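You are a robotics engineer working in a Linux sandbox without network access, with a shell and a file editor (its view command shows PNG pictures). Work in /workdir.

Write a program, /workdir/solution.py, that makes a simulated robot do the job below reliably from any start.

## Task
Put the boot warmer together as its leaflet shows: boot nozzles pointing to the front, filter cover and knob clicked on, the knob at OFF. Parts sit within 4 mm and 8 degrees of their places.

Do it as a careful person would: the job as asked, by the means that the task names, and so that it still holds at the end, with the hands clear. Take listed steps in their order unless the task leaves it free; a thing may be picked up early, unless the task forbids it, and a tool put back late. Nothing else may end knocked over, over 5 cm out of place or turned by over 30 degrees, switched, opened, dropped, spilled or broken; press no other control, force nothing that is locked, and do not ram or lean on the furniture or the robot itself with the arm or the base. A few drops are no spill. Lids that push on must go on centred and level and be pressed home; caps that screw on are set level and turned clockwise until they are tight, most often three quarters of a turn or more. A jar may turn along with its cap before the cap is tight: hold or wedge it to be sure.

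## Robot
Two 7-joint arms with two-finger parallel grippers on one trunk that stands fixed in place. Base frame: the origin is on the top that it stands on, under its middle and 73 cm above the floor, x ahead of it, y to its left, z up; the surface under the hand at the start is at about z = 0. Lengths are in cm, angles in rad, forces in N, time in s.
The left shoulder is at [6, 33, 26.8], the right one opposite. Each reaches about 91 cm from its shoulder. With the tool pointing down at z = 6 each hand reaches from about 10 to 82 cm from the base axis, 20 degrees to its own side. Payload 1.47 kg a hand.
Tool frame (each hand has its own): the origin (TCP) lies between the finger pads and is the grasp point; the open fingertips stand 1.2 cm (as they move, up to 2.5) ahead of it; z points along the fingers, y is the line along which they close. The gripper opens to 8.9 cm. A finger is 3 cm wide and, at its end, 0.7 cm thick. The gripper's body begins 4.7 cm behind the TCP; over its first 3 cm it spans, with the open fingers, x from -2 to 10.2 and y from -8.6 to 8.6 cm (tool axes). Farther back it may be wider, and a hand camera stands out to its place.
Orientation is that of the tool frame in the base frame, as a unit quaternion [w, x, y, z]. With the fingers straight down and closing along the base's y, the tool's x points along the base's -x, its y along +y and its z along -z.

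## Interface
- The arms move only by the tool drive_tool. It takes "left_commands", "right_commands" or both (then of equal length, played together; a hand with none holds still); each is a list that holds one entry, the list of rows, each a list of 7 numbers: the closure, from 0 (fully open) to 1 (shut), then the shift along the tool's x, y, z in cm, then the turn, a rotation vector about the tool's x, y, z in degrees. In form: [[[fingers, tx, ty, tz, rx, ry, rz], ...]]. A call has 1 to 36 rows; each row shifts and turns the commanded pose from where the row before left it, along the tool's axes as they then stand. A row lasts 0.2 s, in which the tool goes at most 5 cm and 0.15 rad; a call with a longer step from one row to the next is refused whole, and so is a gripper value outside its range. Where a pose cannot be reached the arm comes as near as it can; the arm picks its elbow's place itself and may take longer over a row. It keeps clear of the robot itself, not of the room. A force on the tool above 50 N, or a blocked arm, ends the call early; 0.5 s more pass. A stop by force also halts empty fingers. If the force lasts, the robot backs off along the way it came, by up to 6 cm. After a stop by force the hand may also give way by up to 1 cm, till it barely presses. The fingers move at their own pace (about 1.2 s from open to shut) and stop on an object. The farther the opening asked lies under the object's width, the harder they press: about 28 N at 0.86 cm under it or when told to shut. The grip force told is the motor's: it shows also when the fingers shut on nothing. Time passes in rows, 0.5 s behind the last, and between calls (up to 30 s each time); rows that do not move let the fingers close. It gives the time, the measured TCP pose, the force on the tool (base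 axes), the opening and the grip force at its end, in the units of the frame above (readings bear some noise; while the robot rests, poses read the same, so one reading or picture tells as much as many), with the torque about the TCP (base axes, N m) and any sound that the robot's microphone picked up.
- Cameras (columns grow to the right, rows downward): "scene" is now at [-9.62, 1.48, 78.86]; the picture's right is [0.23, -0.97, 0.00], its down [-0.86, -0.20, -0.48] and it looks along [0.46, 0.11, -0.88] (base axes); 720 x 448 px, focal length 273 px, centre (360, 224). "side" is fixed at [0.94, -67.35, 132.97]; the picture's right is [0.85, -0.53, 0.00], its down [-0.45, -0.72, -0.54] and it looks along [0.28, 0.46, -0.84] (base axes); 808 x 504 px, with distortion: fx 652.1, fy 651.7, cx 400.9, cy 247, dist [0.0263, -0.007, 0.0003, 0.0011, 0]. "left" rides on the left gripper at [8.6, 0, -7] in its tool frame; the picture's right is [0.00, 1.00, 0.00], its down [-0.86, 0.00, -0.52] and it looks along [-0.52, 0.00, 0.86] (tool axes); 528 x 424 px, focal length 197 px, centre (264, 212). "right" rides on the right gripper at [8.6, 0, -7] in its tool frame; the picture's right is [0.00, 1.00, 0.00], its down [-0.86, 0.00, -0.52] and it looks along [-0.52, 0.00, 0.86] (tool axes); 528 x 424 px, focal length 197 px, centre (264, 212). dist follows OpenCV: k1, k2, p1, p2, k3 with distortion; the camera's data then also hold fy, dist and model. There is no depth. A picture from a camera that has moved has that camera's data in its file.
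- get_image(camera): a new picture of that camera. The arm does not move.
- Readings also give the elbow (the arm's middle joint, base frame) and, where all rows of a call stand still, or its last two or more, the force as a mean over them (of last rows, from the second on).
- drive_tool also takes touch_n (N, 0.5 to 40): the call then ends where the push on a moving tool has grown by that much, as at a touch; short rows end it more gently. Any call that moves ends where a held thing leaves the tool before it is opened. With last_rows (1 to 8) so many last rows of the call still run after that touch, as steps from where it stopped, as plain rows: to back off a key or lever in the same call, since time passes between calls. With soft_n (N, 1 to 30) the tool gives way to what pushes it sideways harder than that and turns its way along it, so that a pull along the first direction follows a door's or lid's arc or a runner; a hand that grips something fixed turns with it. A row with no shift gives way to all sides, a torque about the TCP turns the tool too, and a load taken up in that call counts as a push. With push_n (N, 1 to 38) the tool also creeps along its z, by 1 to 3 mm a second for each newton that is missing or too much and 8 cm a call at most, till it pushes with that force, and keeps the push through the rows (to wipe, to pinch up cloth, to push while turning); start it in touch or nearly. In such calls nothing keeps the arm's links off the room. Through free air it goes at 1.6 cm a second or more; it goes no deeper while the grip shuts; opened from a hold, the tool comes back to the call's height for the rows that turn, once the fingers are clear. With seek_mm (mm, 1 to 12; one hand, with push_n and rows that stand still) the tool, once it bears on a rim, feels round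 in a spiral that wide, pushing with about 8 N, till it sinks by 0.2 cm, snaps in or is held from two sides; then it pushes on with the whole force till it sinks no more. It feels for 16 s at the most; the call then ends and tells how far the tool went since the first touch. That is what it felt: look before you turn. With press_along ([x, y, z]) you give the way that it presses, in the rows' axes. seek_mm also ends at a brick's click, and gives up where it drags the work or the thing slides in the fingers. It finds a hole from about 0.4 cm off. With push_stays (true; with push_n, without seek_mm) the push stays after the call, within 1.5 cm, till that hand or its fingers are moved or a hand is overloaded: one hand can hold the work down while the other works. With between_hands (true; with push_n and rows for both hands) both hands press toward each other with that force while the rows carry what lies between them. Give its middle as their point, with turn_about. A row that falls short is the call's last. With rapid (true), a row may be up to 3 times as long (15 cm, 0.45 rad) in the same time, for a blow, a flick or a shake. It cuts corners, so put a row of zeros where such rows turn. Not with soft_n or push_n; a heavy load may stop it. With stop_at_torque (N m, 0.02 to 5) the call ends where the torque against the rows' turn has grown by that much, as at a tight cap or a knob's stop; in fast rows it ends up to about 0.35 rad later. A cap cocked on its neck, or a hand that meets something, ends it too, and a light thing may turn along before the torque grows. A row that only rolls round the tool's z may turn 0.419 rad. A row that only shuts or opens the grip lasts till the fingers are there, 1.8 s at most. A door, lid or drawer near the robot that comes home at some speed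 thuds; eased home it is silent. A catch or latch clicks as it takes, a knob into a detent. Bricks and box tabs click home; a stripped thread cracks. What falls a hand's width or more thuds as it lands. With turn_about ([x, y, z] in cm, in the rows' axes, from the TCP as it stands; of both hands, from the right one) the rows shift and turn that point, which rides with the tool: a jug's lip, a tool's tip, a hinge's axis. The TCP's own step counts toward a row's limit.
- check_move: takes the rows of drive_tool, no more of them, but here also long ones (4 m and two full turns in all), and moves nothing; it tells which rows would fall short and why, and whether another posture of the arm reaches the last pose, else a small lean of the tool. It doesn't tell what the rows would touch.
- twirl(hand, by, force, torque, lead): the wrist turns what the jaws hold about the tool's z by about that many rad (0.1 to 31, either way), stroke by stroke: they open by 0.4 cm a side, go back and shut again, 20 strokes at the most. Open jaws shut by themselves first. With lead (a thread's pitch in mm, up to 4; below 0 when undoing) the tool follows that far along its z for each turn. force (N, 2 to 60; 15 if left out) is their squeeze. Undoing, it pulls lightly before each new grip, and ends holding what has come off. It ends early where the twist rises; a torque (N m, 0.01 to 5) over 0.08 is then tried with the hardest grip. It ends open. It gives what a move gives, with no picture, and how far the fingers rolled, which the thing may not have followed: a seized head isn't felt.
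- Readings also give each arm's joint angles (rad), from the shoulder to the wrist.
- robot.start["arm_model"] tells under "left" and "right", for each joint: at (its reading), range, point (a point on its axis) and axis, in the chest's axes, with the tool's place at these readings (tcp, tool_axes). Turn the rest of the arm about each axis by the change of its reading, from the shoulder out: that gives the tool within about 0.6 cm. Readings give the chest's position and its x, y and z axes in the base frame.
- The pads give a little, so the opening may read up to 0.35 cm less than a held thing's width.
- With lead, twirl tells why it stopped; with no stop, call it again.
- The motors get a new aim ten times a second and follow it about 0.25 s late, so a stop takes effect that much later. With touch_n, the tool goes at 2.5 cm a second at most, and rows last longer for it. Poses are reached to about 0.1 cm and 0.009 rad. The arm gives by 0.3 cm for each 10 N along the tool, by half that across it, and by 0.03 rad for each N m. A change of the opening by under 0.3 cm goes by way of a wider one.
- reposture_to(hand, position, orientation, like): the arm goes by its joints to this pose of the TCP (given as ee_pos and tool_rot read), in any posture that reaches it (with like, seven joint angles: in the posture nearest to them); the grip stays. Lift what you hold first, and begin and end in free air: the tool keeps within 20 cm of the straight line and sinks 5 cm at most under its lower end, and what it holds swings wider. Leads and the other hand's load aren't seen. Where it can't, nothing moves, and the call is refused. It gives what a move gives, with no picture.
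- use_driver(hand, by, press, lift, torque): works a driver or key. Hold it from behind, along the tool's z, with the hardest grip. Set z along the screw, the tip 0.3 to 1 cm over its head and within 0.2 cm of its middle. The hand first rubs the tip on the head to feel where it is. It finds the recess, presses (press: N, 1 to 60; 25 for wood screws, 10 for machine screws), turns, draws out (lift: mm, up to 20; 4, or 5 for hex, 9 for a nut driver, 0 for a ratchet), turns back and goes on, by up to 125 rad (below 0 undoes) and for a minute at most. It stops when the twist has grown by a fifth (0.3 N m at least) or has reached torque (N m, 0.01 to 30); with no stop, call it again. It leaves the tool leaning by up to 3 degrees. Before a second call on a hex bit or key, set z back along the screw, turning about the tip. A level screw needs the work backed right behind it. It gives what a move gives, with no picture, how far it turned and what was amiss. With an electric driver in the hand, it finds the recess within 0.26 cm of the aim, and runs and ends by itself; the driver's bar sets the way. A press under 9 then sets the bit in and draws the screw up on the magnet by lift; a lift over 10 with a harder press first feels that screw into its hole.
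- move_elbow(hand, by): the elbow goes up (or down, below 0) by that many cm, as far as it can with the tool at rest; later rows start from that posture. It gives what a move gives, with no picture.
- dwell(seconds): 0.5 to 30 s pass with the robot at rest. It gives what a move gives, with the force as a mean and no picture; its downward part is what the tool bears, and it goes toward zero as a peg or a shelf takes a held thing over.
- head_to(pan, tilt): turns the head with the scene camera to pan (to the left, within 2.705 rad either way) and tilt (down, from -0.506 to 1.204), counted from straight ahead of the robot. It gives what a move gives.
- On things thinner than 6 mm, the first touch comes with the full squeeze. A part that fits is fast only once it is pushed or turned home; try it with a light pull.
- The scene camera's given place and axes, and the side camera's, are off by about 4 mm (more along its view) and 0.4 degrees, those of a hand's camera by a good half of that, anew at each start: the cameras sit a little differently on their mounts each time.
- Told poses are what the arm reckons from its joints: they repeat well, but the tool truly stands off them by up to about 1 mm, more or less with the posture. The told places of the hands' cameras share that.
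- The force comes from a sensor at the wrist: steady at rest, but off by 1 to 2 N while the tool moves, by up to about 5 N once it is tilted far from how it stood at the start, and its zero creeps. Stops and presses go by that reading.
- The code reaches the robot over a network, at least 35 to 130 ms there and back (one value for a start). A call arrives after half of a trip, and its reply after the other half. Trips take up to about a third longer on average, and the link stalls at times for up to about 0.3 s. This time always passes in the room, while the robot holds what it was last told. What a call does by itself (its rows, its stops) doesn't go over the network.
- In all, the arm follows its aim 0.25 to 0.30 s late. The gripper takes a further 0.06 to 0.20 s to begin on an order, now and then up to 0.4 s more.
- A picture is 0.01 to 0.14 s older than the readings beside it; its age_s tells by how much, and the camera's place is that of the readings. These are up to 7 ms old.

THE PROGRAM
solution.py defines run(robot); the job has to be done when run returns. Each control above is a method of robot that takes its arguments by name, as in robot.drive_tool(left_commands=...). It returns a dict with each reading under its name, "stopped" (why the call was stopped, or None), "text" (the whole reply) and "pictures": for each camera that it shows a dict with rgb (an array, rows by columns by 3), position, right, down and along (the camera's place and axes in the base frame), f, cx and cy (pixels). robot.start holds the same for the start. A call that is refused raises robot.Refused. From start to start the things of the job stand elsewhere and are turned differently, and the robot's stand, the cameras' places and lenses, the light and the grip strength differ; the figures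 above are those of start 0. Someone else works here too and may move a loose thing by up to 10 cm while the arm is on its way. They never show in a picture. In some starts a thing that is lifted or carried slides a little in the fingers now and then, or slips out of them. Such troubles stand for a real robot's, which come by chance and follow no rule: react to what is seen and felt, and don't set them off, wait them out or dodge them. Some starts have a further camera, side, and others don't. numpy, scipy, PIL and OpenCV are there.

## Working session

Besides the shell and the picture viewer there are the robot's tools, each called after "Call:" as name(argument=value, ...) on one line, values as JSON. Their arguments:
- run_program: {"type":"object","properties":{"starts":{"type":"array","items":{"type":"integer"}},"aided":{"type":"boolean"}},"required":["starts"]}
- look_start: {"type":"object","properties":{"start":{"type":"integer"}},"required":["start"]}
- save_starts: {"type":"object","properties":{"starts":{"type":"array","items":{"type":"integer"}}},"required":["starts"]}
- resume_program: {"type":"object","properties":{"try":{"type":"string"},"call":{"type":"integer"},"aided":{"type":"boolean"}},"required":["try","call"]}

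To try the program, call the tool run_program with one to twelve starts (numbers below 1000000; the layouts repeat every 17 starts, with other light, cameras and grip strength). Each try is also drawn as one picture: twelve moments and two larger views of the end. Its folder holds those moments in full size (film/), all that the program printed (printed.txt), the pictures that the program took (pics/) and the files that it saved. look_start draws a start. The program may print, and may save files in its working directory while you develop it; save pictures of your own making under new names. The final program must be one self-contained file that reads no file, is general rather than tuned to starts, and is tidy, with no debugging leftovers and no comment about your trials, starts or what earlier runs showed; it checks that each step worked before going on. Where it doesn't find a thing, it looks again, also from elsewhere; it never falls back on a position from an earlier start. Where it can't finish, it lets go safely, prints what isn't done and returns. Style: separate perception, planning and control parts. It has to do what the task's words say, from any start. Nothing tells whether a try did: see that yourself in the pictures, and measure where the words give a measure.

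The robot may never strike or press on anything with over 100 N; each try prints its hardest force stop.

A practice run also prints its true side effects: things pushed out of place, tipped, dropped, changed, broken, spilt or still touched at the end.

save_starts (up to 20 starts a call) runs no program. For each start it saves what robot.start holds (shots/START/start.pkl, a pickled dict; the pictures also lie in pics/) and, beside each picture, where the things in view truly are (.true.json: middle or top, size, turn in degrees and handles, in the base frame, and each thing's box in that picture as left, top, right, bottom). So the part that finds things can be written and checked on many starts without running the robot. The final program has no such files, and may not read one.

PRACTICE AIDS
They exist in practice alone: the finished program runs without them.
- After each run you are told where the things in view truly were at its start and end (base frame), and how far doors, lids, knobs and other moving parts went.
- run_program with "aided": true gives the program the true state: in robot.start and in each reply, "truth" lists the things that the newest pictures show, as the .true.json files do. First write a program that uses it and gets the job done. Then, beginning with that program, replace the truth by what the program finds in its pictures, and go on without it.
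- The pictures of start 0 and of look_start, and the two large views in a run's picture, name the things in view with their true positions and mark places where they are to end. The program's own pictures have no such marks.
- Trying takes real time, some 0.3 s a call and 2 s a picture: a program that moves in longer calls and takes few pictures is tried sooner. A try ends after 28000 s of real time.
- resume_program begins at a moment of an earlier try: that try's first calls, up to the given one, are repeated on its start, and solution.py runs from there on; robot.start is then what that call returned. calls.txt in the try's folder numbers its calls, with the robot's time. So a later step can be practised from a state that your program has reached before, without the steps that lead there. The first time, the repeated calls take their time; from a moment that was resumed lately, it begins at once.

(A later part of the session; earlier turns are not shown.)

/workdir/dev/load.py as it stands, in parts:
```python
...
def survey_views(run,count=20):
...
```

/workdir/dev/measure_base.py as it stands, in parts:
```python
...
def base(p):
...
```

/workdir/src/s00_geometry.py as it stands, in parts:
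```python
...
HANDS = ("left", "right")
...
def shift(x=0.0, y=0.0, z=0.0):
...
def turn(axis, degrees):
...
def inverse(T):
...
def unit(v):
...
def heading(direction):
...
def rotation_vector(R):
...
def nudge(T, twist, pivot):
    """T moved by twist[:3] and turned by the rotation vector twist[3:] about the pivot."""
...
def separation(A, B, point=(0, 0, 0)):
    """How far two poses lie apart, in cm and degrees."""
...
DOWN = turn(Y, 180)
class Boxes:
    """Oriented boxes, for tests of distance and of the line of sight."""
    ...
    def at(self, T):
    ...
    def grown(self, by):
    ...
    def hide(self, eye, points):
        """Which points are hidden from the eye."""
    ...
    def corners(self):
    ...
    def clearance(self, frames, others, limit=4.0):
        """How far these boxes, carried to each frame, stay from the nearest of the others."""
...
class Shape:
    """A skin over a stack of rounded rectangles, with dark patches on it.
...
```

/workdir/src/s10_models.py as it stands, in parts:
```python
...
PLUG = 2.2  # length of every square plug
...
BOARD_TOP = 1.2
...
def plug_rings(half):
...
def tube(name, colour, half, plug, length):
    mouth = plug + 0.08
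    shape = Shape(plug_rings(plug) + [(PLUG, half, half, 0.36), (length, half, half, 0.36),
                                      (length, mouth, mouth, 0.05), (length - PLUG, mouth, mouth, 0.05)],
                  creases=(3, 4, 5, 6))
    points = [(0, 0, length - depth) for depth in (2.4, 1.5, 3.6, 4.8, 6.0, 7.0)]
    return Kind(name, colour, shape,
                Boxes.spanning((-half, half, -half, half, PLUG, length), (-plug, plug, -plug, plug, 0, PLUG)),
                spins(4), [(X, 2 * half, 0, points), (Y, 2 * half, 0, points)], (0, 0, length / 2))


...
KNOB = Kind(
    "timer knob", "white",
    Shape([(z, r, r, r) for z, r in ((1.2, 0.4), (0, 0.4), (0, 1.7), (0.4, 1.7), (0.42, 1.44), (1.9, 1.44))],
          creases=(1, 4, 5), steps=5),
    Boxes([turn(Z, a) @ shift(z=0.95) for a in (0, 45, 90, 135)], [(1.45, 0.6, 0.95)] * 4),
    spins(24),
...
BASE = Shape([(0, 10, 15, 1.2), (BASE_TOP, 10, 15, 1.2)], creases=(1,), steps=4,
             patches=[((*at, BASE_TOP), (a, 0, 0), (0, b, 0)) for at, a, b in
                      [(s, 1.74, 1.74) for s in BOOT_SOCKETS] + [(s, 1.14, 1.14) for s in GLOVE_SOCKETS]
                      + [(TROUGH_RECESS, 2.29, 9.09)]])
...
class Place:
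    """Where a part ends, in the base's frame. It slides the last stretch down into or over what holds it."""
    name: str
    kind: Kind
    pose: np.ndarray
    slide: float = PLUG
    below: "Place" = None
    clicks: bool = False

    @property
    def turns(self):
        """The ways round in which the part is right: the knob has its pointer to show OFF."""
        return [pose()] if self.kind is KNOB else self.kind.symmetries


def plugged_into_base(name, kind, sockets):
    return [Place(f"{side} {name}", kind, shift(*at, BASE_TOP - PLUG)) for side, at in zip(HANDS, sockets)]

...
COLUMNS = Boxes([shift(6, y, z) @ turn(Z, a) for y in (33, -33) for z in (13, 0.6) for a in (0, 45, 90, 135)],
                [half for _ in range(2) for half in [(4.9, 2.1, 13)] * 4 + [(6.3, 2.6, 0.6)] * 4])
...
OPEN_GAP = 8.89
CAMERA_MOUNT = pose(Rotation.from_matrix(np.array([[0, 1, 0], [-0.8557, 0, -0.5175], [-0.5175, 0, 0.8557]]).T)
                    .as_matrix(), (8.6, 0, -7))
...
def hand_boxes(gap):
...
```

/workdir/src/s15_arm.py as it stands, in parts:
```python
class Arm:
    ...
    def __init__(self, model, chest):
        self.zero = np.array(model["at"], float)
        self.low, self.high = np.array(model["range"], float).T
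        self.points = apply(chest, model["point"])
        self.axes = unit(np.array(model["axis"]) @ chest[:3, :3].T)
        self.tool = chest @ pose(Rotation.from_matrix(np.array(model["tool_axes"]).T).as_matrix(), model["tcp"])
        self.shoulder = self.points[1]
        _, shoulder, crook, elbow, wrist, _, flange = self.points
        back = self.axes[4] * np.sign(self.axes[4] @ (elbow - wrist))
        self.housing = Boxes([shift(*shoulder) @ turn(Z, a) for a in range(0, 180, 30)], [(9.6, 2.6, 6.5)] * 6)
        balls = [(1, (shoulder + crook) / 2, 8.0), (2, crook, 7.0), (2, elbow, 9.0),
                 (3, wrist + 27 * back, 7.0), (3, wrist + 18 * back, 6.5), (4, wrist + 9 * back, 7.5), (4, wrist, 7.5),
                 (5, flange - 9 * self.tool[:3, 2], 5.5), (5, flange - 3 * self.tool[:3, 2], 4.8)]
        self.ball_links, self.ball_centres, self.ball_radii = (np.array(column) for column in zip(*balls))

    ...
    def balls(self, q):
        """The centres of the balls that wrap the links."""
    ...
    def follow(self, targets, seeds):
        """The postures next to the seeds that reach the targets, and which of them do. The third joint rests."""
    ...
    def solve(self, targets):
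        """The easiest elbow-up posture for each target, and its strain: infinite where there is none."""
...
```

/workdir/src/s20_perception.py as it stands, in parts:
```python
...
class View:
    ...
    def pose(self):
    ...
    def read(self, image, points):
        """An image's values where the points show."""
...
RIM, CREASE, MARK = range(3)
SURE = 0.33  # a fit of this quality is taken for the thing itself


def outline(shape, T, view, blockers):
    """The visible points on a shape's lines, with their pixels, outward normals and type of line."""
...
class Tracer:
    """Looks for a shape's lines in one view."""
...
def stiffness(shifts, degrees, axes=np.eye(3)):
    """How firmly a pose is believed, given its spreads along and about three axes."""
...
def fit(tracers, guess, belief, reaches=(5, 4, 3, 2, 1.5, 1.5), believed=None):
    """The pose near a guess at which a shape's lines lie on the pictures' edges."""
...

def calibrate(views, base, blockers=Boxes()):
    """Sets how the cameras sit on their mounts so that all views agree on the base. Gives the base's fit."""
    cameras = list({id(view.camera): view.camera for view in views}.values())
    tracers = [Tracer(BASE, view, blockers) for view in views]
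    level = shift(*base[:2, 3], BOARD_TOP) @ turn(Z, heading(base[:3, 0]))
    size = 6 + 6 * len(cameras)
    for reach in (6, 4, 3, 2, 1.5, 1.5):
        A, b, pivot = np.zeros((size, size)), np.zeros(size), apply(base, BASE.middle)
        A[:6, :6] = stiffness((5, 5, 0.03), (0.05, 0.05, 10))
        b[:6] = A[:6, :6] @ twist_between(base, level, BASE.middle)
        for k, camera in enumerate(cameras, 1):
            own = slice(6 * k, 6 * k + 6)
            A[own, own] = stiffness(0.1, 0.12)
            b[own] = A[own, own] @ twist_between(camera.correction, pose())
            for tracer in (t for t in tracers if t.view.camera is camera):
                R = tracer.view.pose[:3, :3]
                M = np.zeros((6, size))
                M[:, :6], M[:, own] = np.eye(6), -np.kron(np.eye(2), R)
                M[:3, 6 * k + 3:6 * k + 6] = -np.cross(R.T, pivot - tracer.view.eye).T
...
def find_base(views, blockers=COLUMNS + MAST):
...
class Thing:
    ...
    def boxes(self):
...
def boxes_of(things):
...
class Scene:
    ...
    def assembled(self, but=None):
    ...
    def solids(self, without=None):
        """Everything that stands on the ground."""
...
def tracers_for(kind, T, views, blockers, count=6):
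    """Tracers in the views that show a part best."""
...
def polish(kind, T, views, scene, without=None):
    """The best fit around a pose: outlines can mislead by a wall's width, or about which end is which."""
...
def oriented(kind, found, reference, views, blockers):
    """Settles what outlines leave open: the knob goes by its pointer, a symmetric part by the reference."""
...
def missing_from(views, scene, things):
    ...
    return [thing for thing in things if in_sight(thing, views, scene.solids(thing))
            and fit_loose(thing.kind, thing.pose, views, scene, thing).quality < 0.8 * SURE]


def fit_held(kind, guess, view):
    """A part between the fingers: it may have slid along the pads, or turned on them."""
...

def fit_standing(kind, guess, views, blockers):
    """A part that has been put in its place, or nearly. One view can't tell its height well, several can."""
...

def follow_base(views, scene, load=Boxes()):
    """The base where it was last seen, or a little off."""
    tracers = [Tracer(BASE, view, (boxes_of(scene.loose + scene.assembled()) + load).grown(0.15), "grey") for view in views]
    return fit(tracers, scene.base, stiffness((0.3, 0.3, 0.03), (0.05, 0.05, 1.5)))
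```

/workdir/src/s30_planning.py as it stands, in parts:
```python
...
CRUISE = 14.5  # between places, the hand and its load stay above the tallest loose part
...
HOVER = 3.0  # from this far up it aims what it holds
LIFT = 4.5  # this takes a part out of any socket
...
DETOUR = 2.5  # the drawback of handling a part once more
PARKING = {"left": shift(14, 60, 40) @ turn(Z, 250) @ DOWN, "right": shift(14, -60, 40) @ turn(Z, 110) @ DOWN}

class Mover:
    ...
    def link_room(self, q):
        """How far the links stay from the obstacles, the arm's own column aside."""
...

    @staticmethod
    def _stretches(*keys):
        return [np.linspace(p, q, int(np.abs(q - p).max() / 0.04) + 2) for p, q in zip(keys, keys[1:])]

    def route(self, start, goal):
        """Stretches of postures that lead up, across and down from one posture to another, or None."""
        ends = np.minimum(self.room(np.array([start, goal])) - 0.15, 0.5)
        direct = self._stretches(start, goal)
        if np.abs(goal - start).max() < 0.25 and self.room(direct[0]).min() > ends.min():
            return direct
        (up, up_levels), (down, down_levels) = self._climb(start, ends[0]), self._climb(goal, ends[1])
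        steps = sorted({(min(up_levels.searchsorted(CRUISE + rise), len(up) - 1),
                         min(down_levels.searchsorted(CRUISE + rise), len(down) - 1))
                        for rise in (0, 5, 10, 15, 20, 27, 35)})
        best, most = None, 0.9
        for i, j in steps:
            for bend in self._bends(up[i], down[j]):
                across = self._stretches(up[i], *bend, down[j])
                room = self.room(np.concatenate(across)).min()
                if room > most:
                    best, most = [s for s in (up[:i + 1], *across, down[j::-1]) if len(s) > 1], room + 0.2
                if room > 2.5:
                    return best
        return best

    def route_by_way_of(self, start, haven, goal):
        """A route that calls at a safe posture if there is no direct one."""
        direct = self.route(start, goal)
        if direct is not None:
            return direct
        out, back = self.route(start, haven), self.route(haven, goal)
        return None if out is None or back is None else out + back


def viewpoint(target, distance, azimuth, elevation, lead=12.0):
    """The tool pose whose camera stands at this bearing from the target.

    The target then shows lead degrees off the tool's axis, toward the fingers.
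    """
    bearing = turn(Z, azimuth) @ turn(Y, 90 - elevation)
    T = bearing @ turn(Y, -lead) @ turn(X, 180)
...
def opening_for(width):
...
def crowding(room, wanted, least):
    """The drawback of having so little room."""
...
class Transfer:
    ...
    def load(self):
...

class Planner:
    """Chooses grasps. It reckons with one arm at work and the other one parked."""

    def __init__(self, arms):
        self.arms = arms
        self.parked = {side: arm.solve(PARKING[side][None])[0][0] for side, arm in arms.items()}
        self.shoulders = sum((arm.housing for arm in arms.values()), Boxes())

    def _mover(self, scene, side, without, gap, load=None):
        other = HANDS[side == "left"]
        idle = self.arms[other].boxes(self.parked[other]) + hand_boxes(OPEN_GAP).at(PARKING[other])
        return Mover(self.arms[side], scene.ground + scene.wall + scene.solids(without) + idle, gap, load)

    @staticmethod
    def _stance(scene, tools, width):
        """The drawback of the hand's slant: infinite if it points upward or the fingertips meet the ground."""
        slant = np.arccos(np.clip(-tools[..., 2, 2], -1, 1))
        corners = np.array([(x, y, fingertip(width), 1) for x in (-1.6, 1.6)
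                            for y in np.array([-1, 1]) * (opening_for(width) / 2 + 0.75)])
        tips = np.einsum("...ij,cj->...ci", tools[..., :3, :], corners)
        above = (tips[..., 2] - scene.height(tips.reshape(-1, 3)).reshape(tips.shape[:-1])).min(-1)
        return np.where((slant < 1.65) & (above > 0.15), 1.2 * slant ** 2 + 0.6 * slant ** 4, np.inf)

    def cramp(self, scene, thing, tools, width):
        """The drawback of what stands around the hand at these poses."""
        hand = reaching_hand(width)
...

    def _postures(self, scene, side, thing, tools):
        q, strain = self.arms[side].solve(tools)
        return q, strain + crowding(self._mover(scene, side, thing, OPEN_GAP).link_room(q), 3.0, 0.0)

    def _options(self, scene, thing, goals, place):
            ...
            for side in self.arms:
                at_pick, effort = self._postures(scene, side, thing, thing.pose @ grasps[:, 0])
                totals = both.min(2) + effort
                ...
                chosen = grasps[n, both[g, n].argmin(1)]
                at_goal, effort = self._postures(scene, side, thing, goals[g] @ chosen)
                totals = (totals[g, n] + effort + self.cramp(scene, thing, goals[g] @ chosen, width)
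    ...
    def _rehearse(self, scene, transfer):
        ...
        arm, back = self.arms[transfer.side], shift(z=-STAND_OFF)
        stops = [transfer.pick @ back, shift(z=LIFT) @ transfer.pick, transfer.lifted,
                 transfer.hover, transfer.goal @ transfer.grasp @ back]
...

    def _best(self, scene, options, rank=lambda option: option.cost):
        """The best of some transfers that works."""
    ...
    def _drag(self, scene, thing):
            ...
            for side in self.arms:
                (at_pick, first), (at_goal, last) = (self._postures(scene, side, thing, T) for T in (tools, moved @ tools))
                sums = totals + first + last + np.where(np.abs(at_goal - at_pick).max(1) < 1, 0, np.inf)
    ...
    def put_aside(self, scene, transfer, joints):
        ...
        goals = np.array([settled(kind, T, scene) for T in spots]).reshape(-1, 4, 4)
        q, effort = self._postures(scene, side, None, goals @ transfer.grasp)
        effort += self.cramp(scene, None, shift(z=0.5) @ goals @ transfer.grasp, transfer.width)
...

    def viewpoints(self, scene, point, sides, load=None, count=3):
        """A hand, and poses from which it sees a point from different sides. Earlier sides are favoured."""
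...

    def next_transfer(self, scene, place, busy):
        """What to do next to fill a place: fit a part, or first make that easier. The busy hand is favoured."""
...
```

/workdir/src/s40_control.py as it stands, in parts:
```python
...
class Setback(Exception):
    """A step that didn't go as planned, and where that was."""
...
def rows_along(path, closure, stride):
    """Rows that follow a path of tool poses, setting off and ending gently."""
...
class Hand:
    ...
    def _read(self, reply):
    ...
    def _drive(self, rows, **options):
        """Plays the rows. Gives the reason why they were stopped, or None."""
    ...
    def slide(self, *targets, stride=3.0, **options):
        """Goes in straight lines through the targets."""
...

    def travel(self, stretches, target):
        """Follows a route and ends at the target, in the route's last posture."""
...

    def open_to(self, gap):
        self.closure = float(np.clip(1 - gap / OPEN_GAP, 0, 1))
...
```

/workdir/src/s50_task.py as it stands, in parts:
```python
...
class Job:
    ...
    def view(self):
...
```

```bash
cd /workdir; python - <<'EOF'
import re
def sub(path,a,b,count=1):
    s=open(path).read(); assert s.count(a)>=1,(path,a[:60]); assert count!=1 or s.count(a)==1,(path,'multi',a[:60]); open(path,'w').write(s.replace(a,b))
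open('/workdir/dev/ed.py','w').write('''def sub(path,a,b):
    path='/workdir/'+path; s=open(path).read(); assert s.count(a)==1,(path,s.count(a),a[:70]); open(path,'w').write(s.replace(a,b))
def between_marks(path,start,end,new):
    path='/workdir/'+path; s=open(path).read(); assert s.count(start)==1,(path,s.count(start),start); i=s.index(start); j=s.index(end,i+len(start)) if end else len(s); open(path,'w').write(s[:i]+new+s[j:])
M,A,P,L,C,T='src/s10_models.py','src/s15_arm.py','src/s20_perception.py','src/s30_planning.py','src/s40_control.py','src/s50_task.py'
''')
EOF
python - <<'EOF'
exec(open('/workdir/dev/ed.py').read())
between_marks(M,"    mouth = plug + 0.08\n","    points = [(0, 0, length - depth)",'''    wall, mouth, floor = half - 0.03, plug + 0.14, plug + 0.04
    shape = Shape(plug_rings(plug) + [(PLUG, wall, wall, 0.4), (length, wall, wall, 0.4),
                                      (length, mouth, mouth, 0.05), (length - PLUG - 0.2, floor, floor, 0.05)],
                  creases=(3, 4, 5, 6))
''')
sub(A,"balls = [(1, (shoulder + crook) / 2, 8.0), (2, crook, 7.0), (2, elbow, 9.0),","balls = [(1, (shoulder + crook) / 2 + 3 * self.axes[1], 8.0), (2, crook, 7.0), (2, elbow, 9.0),")

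# ---- planning: Mover
between_marks(L,"PARKING = {","def viewpoint(",'''SELF_MARGIN = 2.4  # the robot lets its hand come no nearer to itself
PARKING = {"left": shift(14, 60, 40) @ turn(Z, 250) @ DOWN, "right": shift(14, -60, 40) @ turn(Z, 110) @ DOWN}


@dataclass(eq=False)
class Leg:
    """A piece of a route: to a posture, with the tool on a straight line or else by the joints."""
    posture: np.ndarray
    by_joints: bool = False


class Mover:
    """An arm in its surroundings, with the fingers at one opening and perhaps a load between them."""

    def __init__(self, arm, obstacles, other_arm, gap, load=None):
        self.arm, self.hand = arm, hand_boxes(gap)
        self.laden = self.hand + (load or Boxes())
        self.obstacles = obstacles + other_arm + arm.housing
        self.keep_out = (COLUMNS + other_arm.grown(1.0) + arm.housing).grown(SELF_MARGIN)
        around = obstacles + other_arm.grown(SELF_MARGIN)
        self.around_links = around[np.linalg.norm(around.poses[:, :2, 3] - arm.shoulder[:2], axis=1) > 1]

    def lowest(self, tools):
        """How low the hand and its load hang."""
        return (tools[:, 2, :3] @ self.laden.corners().reshape(-1, 3).T).min(1) + tools[:, 2, 3]

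    def arm_room(self, q):
        """How far the links stay from the obstacles, and the hand from the robot itself."""
        distances = self.around_links.distance(self.arm.balls(q).reshape(-1, 3)).reshape(len(q), -1)
        return np.minimum((distances - self.arm.ball_radii).min(1), self.hand.clearance(self.arm.tools(q), self.keep_out))

    def room(self, q):
        return np.minimum(self.laden.clearance(self.arm.tools(q), self.obstacles), self.arm_room(q) + 0.7)

    def _climb(self, q, room):
        """Postures from q straight upward while they keep that much room, and how low the hand hangs in each."""
        T = self.arm.tools(q)
        lowest = self.lowest(T)[0]
        rises = np.arange(0, max(CRUISE + 35 - lowest, 1), 1.25)
        above, reached = self.arm.follow(np.array([shift(z=rise) @ T[0] for rise in rises]), q)
        count = max(np.cumprod(reached & (self.room(above) > room)).sum(), 1)
        return above[:count], lowest + rises[:count]

    def _bends(self, a, b):
        """Postures to pass through on the way from a to b: none, on the straight line, or nearer the robot."""
        yield []
        middle = (a + b) / 2
        A, B, halfway = self.arm.tools([a, b, middle])
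        midpoint = np.r_[(A + B)[:2, 3] / 2, max(A[2, 3], B[2, 3])]
        hub = np.array([self.arm.shoulder[0] + 30, 0.8 * self.arm.shoulder[1], midpoint[2] + 4])
        for point in (midpoint, (midpoint + hub) / 2, hub):
            q, reached = self.arm.follow(pose(halfway[:3, :3], point)[None], middle)
            if reached[0]:
                yield [q[0]]

    def _room_along(self, *keys):
        """The least room on the way through some postures."""
        sweeps = [np.linspace(p, q, int(np.abs(q - p).max() / 0.04) + 2) for p, q in zip(keys, keys[1:])]
        return self.room(np.concatenate(sweeps)).min()

    def route(self, start, goal):
        """Legs that lead up, across and down from one posture to another, or None."""
        ends = np.minimum(self.room(np.array([start, goal])) - 0.15, 0.5)
        if np.abs(goal - start).max() < 0.2 and self._room_along(start, goal) > ends.min():
            return [Leg(goal)]
        (up, up_levels), (down, down_levels) = self._climb(start, ends[0]), self._climb(goal, ends[1])
        steps = sorted({(min(up_levels.searchsorted(CRUISE + rise), len(up) - 1),
                         min(down_levels.searchsorted(CRUISE + rise), len(down) - 1))
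                        for rise in (0, 5, 10, 15, 20, 27, 35)})
        best, most = None, 0.9
        for i, j in steps:
            for bend in self._bends(up[i], down[j]):
                room = self._room_along(up[i], *bend, down[j])
                if room > most:
                    across = [Leg(q, by_joints=True) for q in (*bend, down[j])]
                    best, most = [Leg(up[i])] * bool(i) + across + [Leg(goal)] * bool(j), room + 0.2
                if room > 2.5:
                    return best
        return best

    def route_by_way_of(self, start, haven, goal):
        """A route that calls at a safe posture if there is no direct one."""
        direct = self.route(start, goal)
        if direct is not None:
            return direct
        out, back = self.route(start, haven), self.route(haven, goal)
        return None if out is None or back is None else out + back


''')

between_marks(L,"class Planner:","    @staticmethod\n    def _stance",'''class Planner:
    """Chooses grasps and viewpoints. It reckons with one arm at work and the other one parked."""

    def __init__(self, arms):
        self.arms = arms
        self.parked = {side: arm.solve(PARKING[side][None])[0][0] for side, arm in arms.items()}
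        self.shoulders = sum((arm.housing for arm in arms.values()), Boxes())
        self.mishaps = []  # hands, and tool poses that have brought them trouble

    def _mover(self, scene, side, without, gap, load=None, other_arm=None):
        other = HANDS[side == "left"]
        other_arm = other_arm or self.arms[other].boxes(self.parked[other]) + hand_boxes(OPEN_GAP).at(PARKING[other])
        return Mover(self.arms[side], scene.ground + scene.wall + scene.solids(without), other_arm, gap, load)

    def _wariness(self, side, tools):
        """The drawback of poses that are like those which have brought trouble."""
        drawback = np.zeros(len(tools))
        for hand, T in self.mishaps:
            near = np.linalg.norm(tools[:, :3, 3] - T[:3, 3], axis=1) < 6
            angles = np.linalg.norm(rotation_vector(tools[:, :3, :3] @ T[:3, :3].T), axis=1)
            alike = np.maximum(1 - angles / 0.8, 0)
            drawback += near * (0.7 + 3 * alike if hand == side else alike)
        return drawback

''')
sub(L,'''    def _postures(self, scene, side, thing, tools):
        q, strain = self.arms[side].solve(tools)
        return q, strain + crowding(self._mover(scene, side, thing, OPEN_GAP).link_room(q), 3.0, 0.0)
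''','''    def _postures(self, scene, side, thing, tools, width):
        """The arm's postures for some tool poses, and their drawbacks."""
        q, strain = self.arms[side].solve(tools)
        room = self._mover(scene, side, thing, opening_for(width)).arm_room(q)
        crossing = np.maximum(-np.sign(self.arms[side].shoulder[1]) * tools[:, 1, 3], 0)
        return q, strain + crowding(room, 3.0, 0.0) + 0.015 * crossing + self._wariness(side, tools)
''')
sub(L,"self._postures(scene, side, thing, thing.pose @ grasps[:, 0])","self._postures(scene, side, thing, thing.pose @ grasps[:, 0], width)")
sub(L,"self._postures(scene, side, thing, goals[g] @ chosen)","self._postures(scene, side, thing, goals[g] @ chosen, width)")
sub(L,"(self._postures(scene, side, thing, T) for T in (tools, moved @ tools))","(self._postures(scene, side, thing, T, 0) for T in (tools, moved @ tools))")
sub(L,"self._postures(scene, side, None, goals @ transfer.grasp)","self._postures(scene, side, None, goals @ transfer.grasp, transfer.width)")
between_marks(L,"        stops = [transfer.pick @ back,","    def _best(",'''        stops = [transfer.pick @ back, shift(z=LIFT) @ transfer.pick, transfer.lifted, transfer.pick,
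                 transfer.hover, transfer.release @ back]
        q, reached = arm.follow(np.array(stops), np.repeat([transfer.at_pick, transfer.at_goal], (4, 2), 0))
        empty = self._mover(scene, transfer.side, None, opening_for(transfer.width))
        laden = self._mover(scene, transfer.side, transfer.thing, transfer.width, transfer.load)
        if not reached.all() or empty.arm_room(q).min() < 0:
            return False
        if not transfer.drags and (laden.room(np.r_[np.linspace(q[1], q[2], 5), q[4:5]]).min() < 0.2
                                   or laden.route(q[2], q[4]) is None):
            return False
        return all(empty.route(self.parked[transfer.side], q[k]) is not None for k in (0, 5))

''')
sub(L,'''    @property
    def hover(self):
        return shift(z=HOVER + (self.place.slide if self.place else 0)) @ self.goal @ self.grasp
''','''    @property
    def release(self):
        return self.goal @ self.grasp

    @property
    def hover(self):
        return shift(z=HOVER + (self.place.slide if self.place else 0)) @ self.release
''')
between_marks(L,"    def viewpoints(","    def next_transfer(",'''    @staticmethod
    def _outlooks(mover, targets, blockers, distances, elevations):
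        """Poses from which a hand's camera sees some points, with their postures, lines of sight and drawbacks."""
        middle = targets.mean(0)
        tools = np.array([viewpoint(middle, distance, azimuth, elevation) for distance in distances
                          for elevation in elevations for azimuth in range(0, 360, 30)])
        eyes = (tools @ CAMERA_MOUNT)[:, :3, 3]
        hidden = np.array([blockers.hide(eye, targets).mean() for eye in eyes])
        q, strain = mover.arm.solve(tools)
        safe = (mover.lowest(tools) > CRUISE - 1) & (mover.room(q) > 2.5)
        costs = strain + 2 * hidden + np.linalg.norm(eyes - middle, axis=1) / 20
        return tools, q, unit(middle - eyes), np.where(safe, costs, np.inf)

    def viewpoints(self, scene, point, sides, load=None, count=3):
        """A hand, and poses from which it sees a point from different sides. Earlier sides are favoured."""
        targets = point + np.array([Z, 2 * X, -2 * X, 2 * Y, -2 * Y]) + Z
        blockers = scene.solids()[scene.solids().distances(point[None])[:, 0] > 2.5]
        tours = []
        for rank, side in enumerate(sides):
            mover = self._mover(scene, side, None, OPEN_GAP, load)
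            tools, q, sights, costs = self._outlooks(mover, targets, blockers, (27, 34), (58, 72))
            chosen, total = [], 0.5 * rank
            while len(chosen) < count and np.isfinite(costs.min()):
                chosen.append(costs.argmin())
                total += costs.min() - 10
                costs = costs + 4 * np.maximum(1 - np.linalg.norm(sights - sights[chosen[-1]], axis=1) / 0.7, 0)
            tours.append((total, side, [tools[k] for k in sorted(chosen, key=lambda k: q[k, 6])]))
        return min(tours, key=lambda tour: tour[0])[1:]

    def side_viewpoints(self, scene, transfer, holder):
        """Poses from which the other hand sees a hovering part and its goal from the side, the best first."""
        kind, hover = transfer.thing.kind, transfer.hover
        mover = self._mover(scene, HANDS[transfer.side == "left"], None, OPEN_GAP, None, holder + transfer.load.at(hover))
        foot = (hover @ inverse(transfer.grasp))[:3, 3]
        targets = foot + np.outer((-HOVER + 0.5, -1, 0, 1, 0.6 * kind.shape.middle[2], kind.shape.middle[2]), Z)
        tools, _, sights, costs = self._outlooks(mover, targets, scene.solids() + holder, (21, 27, 34), (20, 35, 50))
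        own_sight = unit(foot - (hover @ CAMERA_MOUNT)[:3, 3])
        costs += 2 * (sights @ own_sight) ** 2 - (sights @ hover[:3, 1]) ** 2
        return tools[np.argsort(costs)[:min(np.isfinite(costs).sum(), 6)]]

''')

# ---- control
between_marks(C,"    def travel(","    def open_to(",'''    def travel(self, legs, target):
        """Follows a route that ends at the target."""
        for leg in legs:
            end = target if leg is legs[-1] else self.arm.tools(leg.posture)[0]
            stopped = self._swing(leg.posture, end) if leg.by_joints else self.slide(end, stride=4.0)
            if not stopped and leg is legs[-1] and self._is_off(end, 0.3) and not self._is_off(end, 1.5):
                stopped = self.slide(end)
            if stopped or self._is_off(end, 0.6 if leg is legs[-1] else 1.5):
                raise Setback(f"the {self.name} hand didn't get through: {stopped or 'out of reach'}")

    def _is_off(self, target, tolerance):
        distance, angle = separation(self.pose, target)
        return distance > tolerance or angle > 3 * tolerance

    def _swing(self, posture, end):
        """Goes by the joints, in pieces so short that the robot has no reason to choose another way."""
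        change = np.abs(posture - self.joints)
        if change.max() < 0.2:
            return self.slide(end)
        stops = np.linspace(self.joints, posture, int(change[:6].max() / 1.2) + 2)[1:]
        for q, T in zip(stops, [*self.arm.tools(stops)[:-1], end]):
            x, y, z, w = Rotation.from_matrix(T[:3, :3]).as_quat().tolist()
            try:
                stopped = self._read(self.robot.reposture_to(hand=self.name, position=T[:3, 3].tolist(),
                                                             orientation=[w, x, y, z], like=q.tolist()))
            except self.robot.Refused:
                on_the_way = self.arm.tools(np.linspace(self.joints, q, 20)[1:-1])
                stopped = self._drive(rows_along([self.pose, *on_the_way, T], self.closure, 4.0))
            if stopped or self._is_off(T, 1.5):
                return stopped or "out of reach"
        return None

''')
EOF
```

```text
(no output)
```

```bash
cd /workdir; python - <<'EOF'
exec(open('/workdir/dev/ed.py').read())
between_marks(P,"def calibrate(","    level = shift(*base[:2, 3], BOARD_TOP)",'''def calibrate(views, base):
    """Sets how the cameras sit on their mounts so that all views agree on the base. Gives the base's fit."""
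    cameras, trials = list(dict.fromkeys(view.camera for view in views)), []
    for x, y in itertools.product((0, -0.7, 0.7), repeat=2):
        found = adjust(views, cameras, base @ shift(x, y))
        trials.append((found, [camera.correction for camera in cameras]))
    best, corrections = max(trials, key=lambda trial: trial[0].merit)
    for camera, correction in zip(cameras, corrections):
        camera.correction = correction
    return best


def adjust(views, cameras, base):
    """Moves the base and the cameras together, from a guess and from their told places, till they agree."""
    for camera in cameras:
        camera.correction = pose()
    tracers = [Tracer(BASE, view, Boxes()) for view in views]
''')
sub(P,"    for reach in (6, 4, 3, 2, 1.5, 1.5):\n        A, b, pivot","    for reach in (9, 7, 6, 5, 4, 3, 2, 1.5, 1.5):\n        A, b, pivot")
sub(P,'@dataclass\nclass Camera:','@dataclass(eq=False)\nclass Camera:')
between_marks(P,"def fit_held(","def fit_standing(",'''def confirmed(thing, views, scene):
    """A loose thing's pose by some new views, or None if it isn't where it was.

    Views from one side can mislead about depth, so they overrule an inspection only if they speak clearly against it.
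    """
    kind = thing.kind
    found = polish(kind, thing.pose, views, scene, thing)
    distance, angle = separation(found.pose, thing.pose, kind.shape.middle)
    change = max(distance / 0.8, angle / (25 if kind is KNOB else 10))
    tracers = tracers_for(kind, thing.pose, views, scene.solids(thing).grown(-0.1))
    if thing.inspected and tracers and (change > 0.4 or found.quality < SURE):
        unmoved = fit(tracers, thing.pose, stiffness(0.03, 0.3), (3, 2, 1.5))
        if unmoved.quality > max(LIKELY, 0.55 * found.quality):
            return unmoved.pose
    return found.pose if found.quality > SURE and change < 1 else None


def fit_held(kind, guess, views, blockers):
    """A part between the fingers of the first view's hand: it may have slid along the pads, or turned on them."""
    tracers = [Tracer(kind.shape, view, blockers.near(guess[:3, 3], 30), kind.colour) for view in views]
    belief = stiffness((0.5, 0.15, 0.5), (2, 8, 2), views[0].tool[:3, :3])
    pads = views[0].tool @ shift(z=1.5)
    angles = (0, -12, 12) if len(views) == 1 else (0, -7, 7, -15, 15, -25, 25)
    slips = [shift(x, 0, z) @ turn(Y, angle) for x in (0, -0.6, 0.6) for z in (0, -0.6, 0.6, 1.3) for angle in angles]
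    fits = [fit(tracers, pads @ slip @ inverse(pads) @ guess, belief, (5, 3, 2, 1.5, 1.5)) for slip in slips]

    def appeal(found):
        distance, angle = separation(found.pose, guess, kind.shape.middle)
        slip = (distance + angle / 12) / len(views) ** 2
        strays = sum(tracer.strays(found.pose) for tracer in tracers)
        return found.merit - 0.6 * strays - found.points * (0.03 * slip + 0.1 * min(slip, 0.6))

    return oriented(kind, max(fits, key=appeal), guess, views, Boxes())


''')
sub(P,"SURE = 0.33  # a fit of this quality is taken for the thing itself\n","SURE = 0.33  # a fit of this quality is taken for the thing itself\nFAIR = 0.26  # this will do for a thing that is expected there\nLIKELY = 0.2  # and this for one that has just been seen there\n")
for f in (P,T):
    s=open('/workdir/'+f).read().replace('0.8 * SURE','FAIR'); open('/workdir/'+f,'w').write(s)
between_marks(P,"def follow_base(",None,'''def follow_base(views, scene, load=Boxes()):
    """The base where it was last seen, or a little off."""
    blockers = (boxes_of(scene.loose + scene.assembled()) + load).grown(0.15)
    tracers = [Tracer(BASE, view, blockers, "grey") for view in views]
    belief = stiffness((0.3, 0.3, 0.03), (0.05, 0.05, 1.5))
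    found = fit(tracers, scene.base, belief)
    if found.quality > 0.55 or found.points < 60:
        return found
    around = [fit(tracers, scene.base @ shift(x, y), belief) for x, y in itertools.product((-0.7, 0, 0.7), repeat=2)]
    best = max(around, key=lambda other: other.merit)
    return best if best.quality > found.quality + 0.1 else found
''')
EOF
cat > dev/t_calib.py <<'EOF'
exec(open('/workdir/dev/load.py').read())
rng=np.random.default_rng(1)
for run in sys.argv[1:]:
    V,cams=survey_views(run); told=[v.told for v in V]; out=[]
    y=[t['centre'][1] for v in V for t in v.d['truth'] if t['name']=='boot warmer base'][0]
    for trial in range(3):
        for c in cams.values(): c.correction=pose()
        e={h:nudge(pose(),np.r_[rng.normal(0,0.2,3),np.radians(rng.normal(0,0.3,3))]*(trial>0),np.zeros(3)) for h in HANDS}
        for v,T in zip(V,told): v.told=T@e[v.d['side']]
        b=find_base(V[:6]); t=time.time(); c=calibrate(V[6:10]+V[13:17],b.pose)
        out.append(f"{b.quality:.2f} {b.pose[:2,3]-(34.4,y)} {heading(b.pose[:3,0]):.0f} -> {c.quality:.2f} {c.pose[:2,3]-(34.4,y)}")
    print(run[9:],' | '.join(out),round(time.time()-t,1),flush=True)
EOF
(OMP_NUM_THREADS=1 python dev/t_calib.py 012_start{17,18,19,20,21,23} > /tmp/c1.txt &  OMP_NUM_THREADS=1 python dev/t_calib.py 012_start{24,25,26,28,29,32} > /tmp/c2.txt; wait); cat /tmp/c1.txt /tmp/c2.txt
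```

```text
17 0.59 [-0.06 -0.24] 0 -> 0.75 [0.02 0.01] | 0.46 [ 0.03 -0.31] -0 -> 0.74 [0.02 0.01] | 0.39 [0.21 0.38] 0 -> 0.75 [0.02 0.02] 2.6
18 0.45 [-0.01  0.07] 0 -> 0.83 [-0.03  0.07] | 0.53 [-0.21  0.14] -0 -> 0.83 [-0.02  0.07] | 0.48 [-0.18 -0.19] 0 -> 0.82 [-0.03  0.08] 2.7
19 0.44 [-0.68 -0.16] -0 -> 0.79 [-0.02  0.03] | 0.49 [-0.74 -0.48] 0 -> 0.78 [-0.02  0.03] | 0.48 [-0.56 -0.15] -0 -> 0.78 [-0.02  0.03] 2.4
20 0.61 [0.28 0.03] -0 -> 0.83 [-0.03 -0.06] | 0.39 [ 1.21 -0.5 ] 0 -> 0.71 [ 0.01 -0.06] | 0.59 [0.11 0.25] 0 -> 0.83 [-0.03 -0.06] 2.7
21 0.51 [ 0.11 -0.14] 0 -> 0.83 [ 0.01 -0.01] | 0.48 [ 0.18 -0.46] 0 -> 0.83 [ 0.01 -0.01] | 0.67 [ 0.02 -0.02] -0 -> 0.83 [ 0.01 -0.01] 2.7
23 0.52 [-0.08  0.3 ] 0 -> 0.78 [-0.01  0.12] | 0.46 [0.53 0.08] 0 -> 0.77 [-0.01  0.13] | 0.45 [0.36 0.49] 0 -> 0.77 [-0.01  0.12] 1.9
24 0.52 [ 0.39 -0.09] -0 -> 0.75 [-0.03  0.02] | 0.52 [ 0.59 -0.1 ] -0 -> 0.75 [-0.03  0.01] | 0.58 [0.62 0.29] -0 -> 0.75 [-0.02  0.02] 2.6
25 0.72 [0.04 0.03] -0 -> 0.86 [0.05 0.04] | 0.41 [-0.07 -0.14] 0 -> 0.86 [0.05 0.04] | 0.71 [-0.05 -0.08] 0 -> 0.86 [0.05 0.04] 2.8
26 0.45 [-0.05  0.18] 0 -> 0.85 [-0.12  0.09] | 0.45 [-0.2  -0.02] 0 -> 0.84 [-0.12  0.09] | 0.46 [-0.04  0.51] -0 -> 0.84 [-0.12  0.09] 2.6
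28 0.53 [-0.35 -0.22] 0 -> 0.72 [0.02 0.  ] | 0.42 [-0.38  0.02] -0 -> 0.72 [-0.01 -0.03] | 0.56 [0.17 0.01] 0 -> 0.72 [0.03 0.01] 2.5
29 0.73 [-0.22 -0.22] 0 -> 0.89 [ 0.04 -0.07] | 0.52 [-0.13 -0.55] 0 -> 0.88 [ 0.04 -0.07] | 0.57 [-0.46 -0.08] -0 -> 0.88 [ 0.04 -0.07] 2.9
32 0.57 [-0.02 -0.12] 0 -> 0.86 [-0.05  0.03] | 0.61 [ 0.37 -0.28] 0 -> 0.85 [-0.04  0.04] | 0.42 [-0.08 -0.1 ] 0 -> 0.86 [-0.05  0.03] 2.0
```

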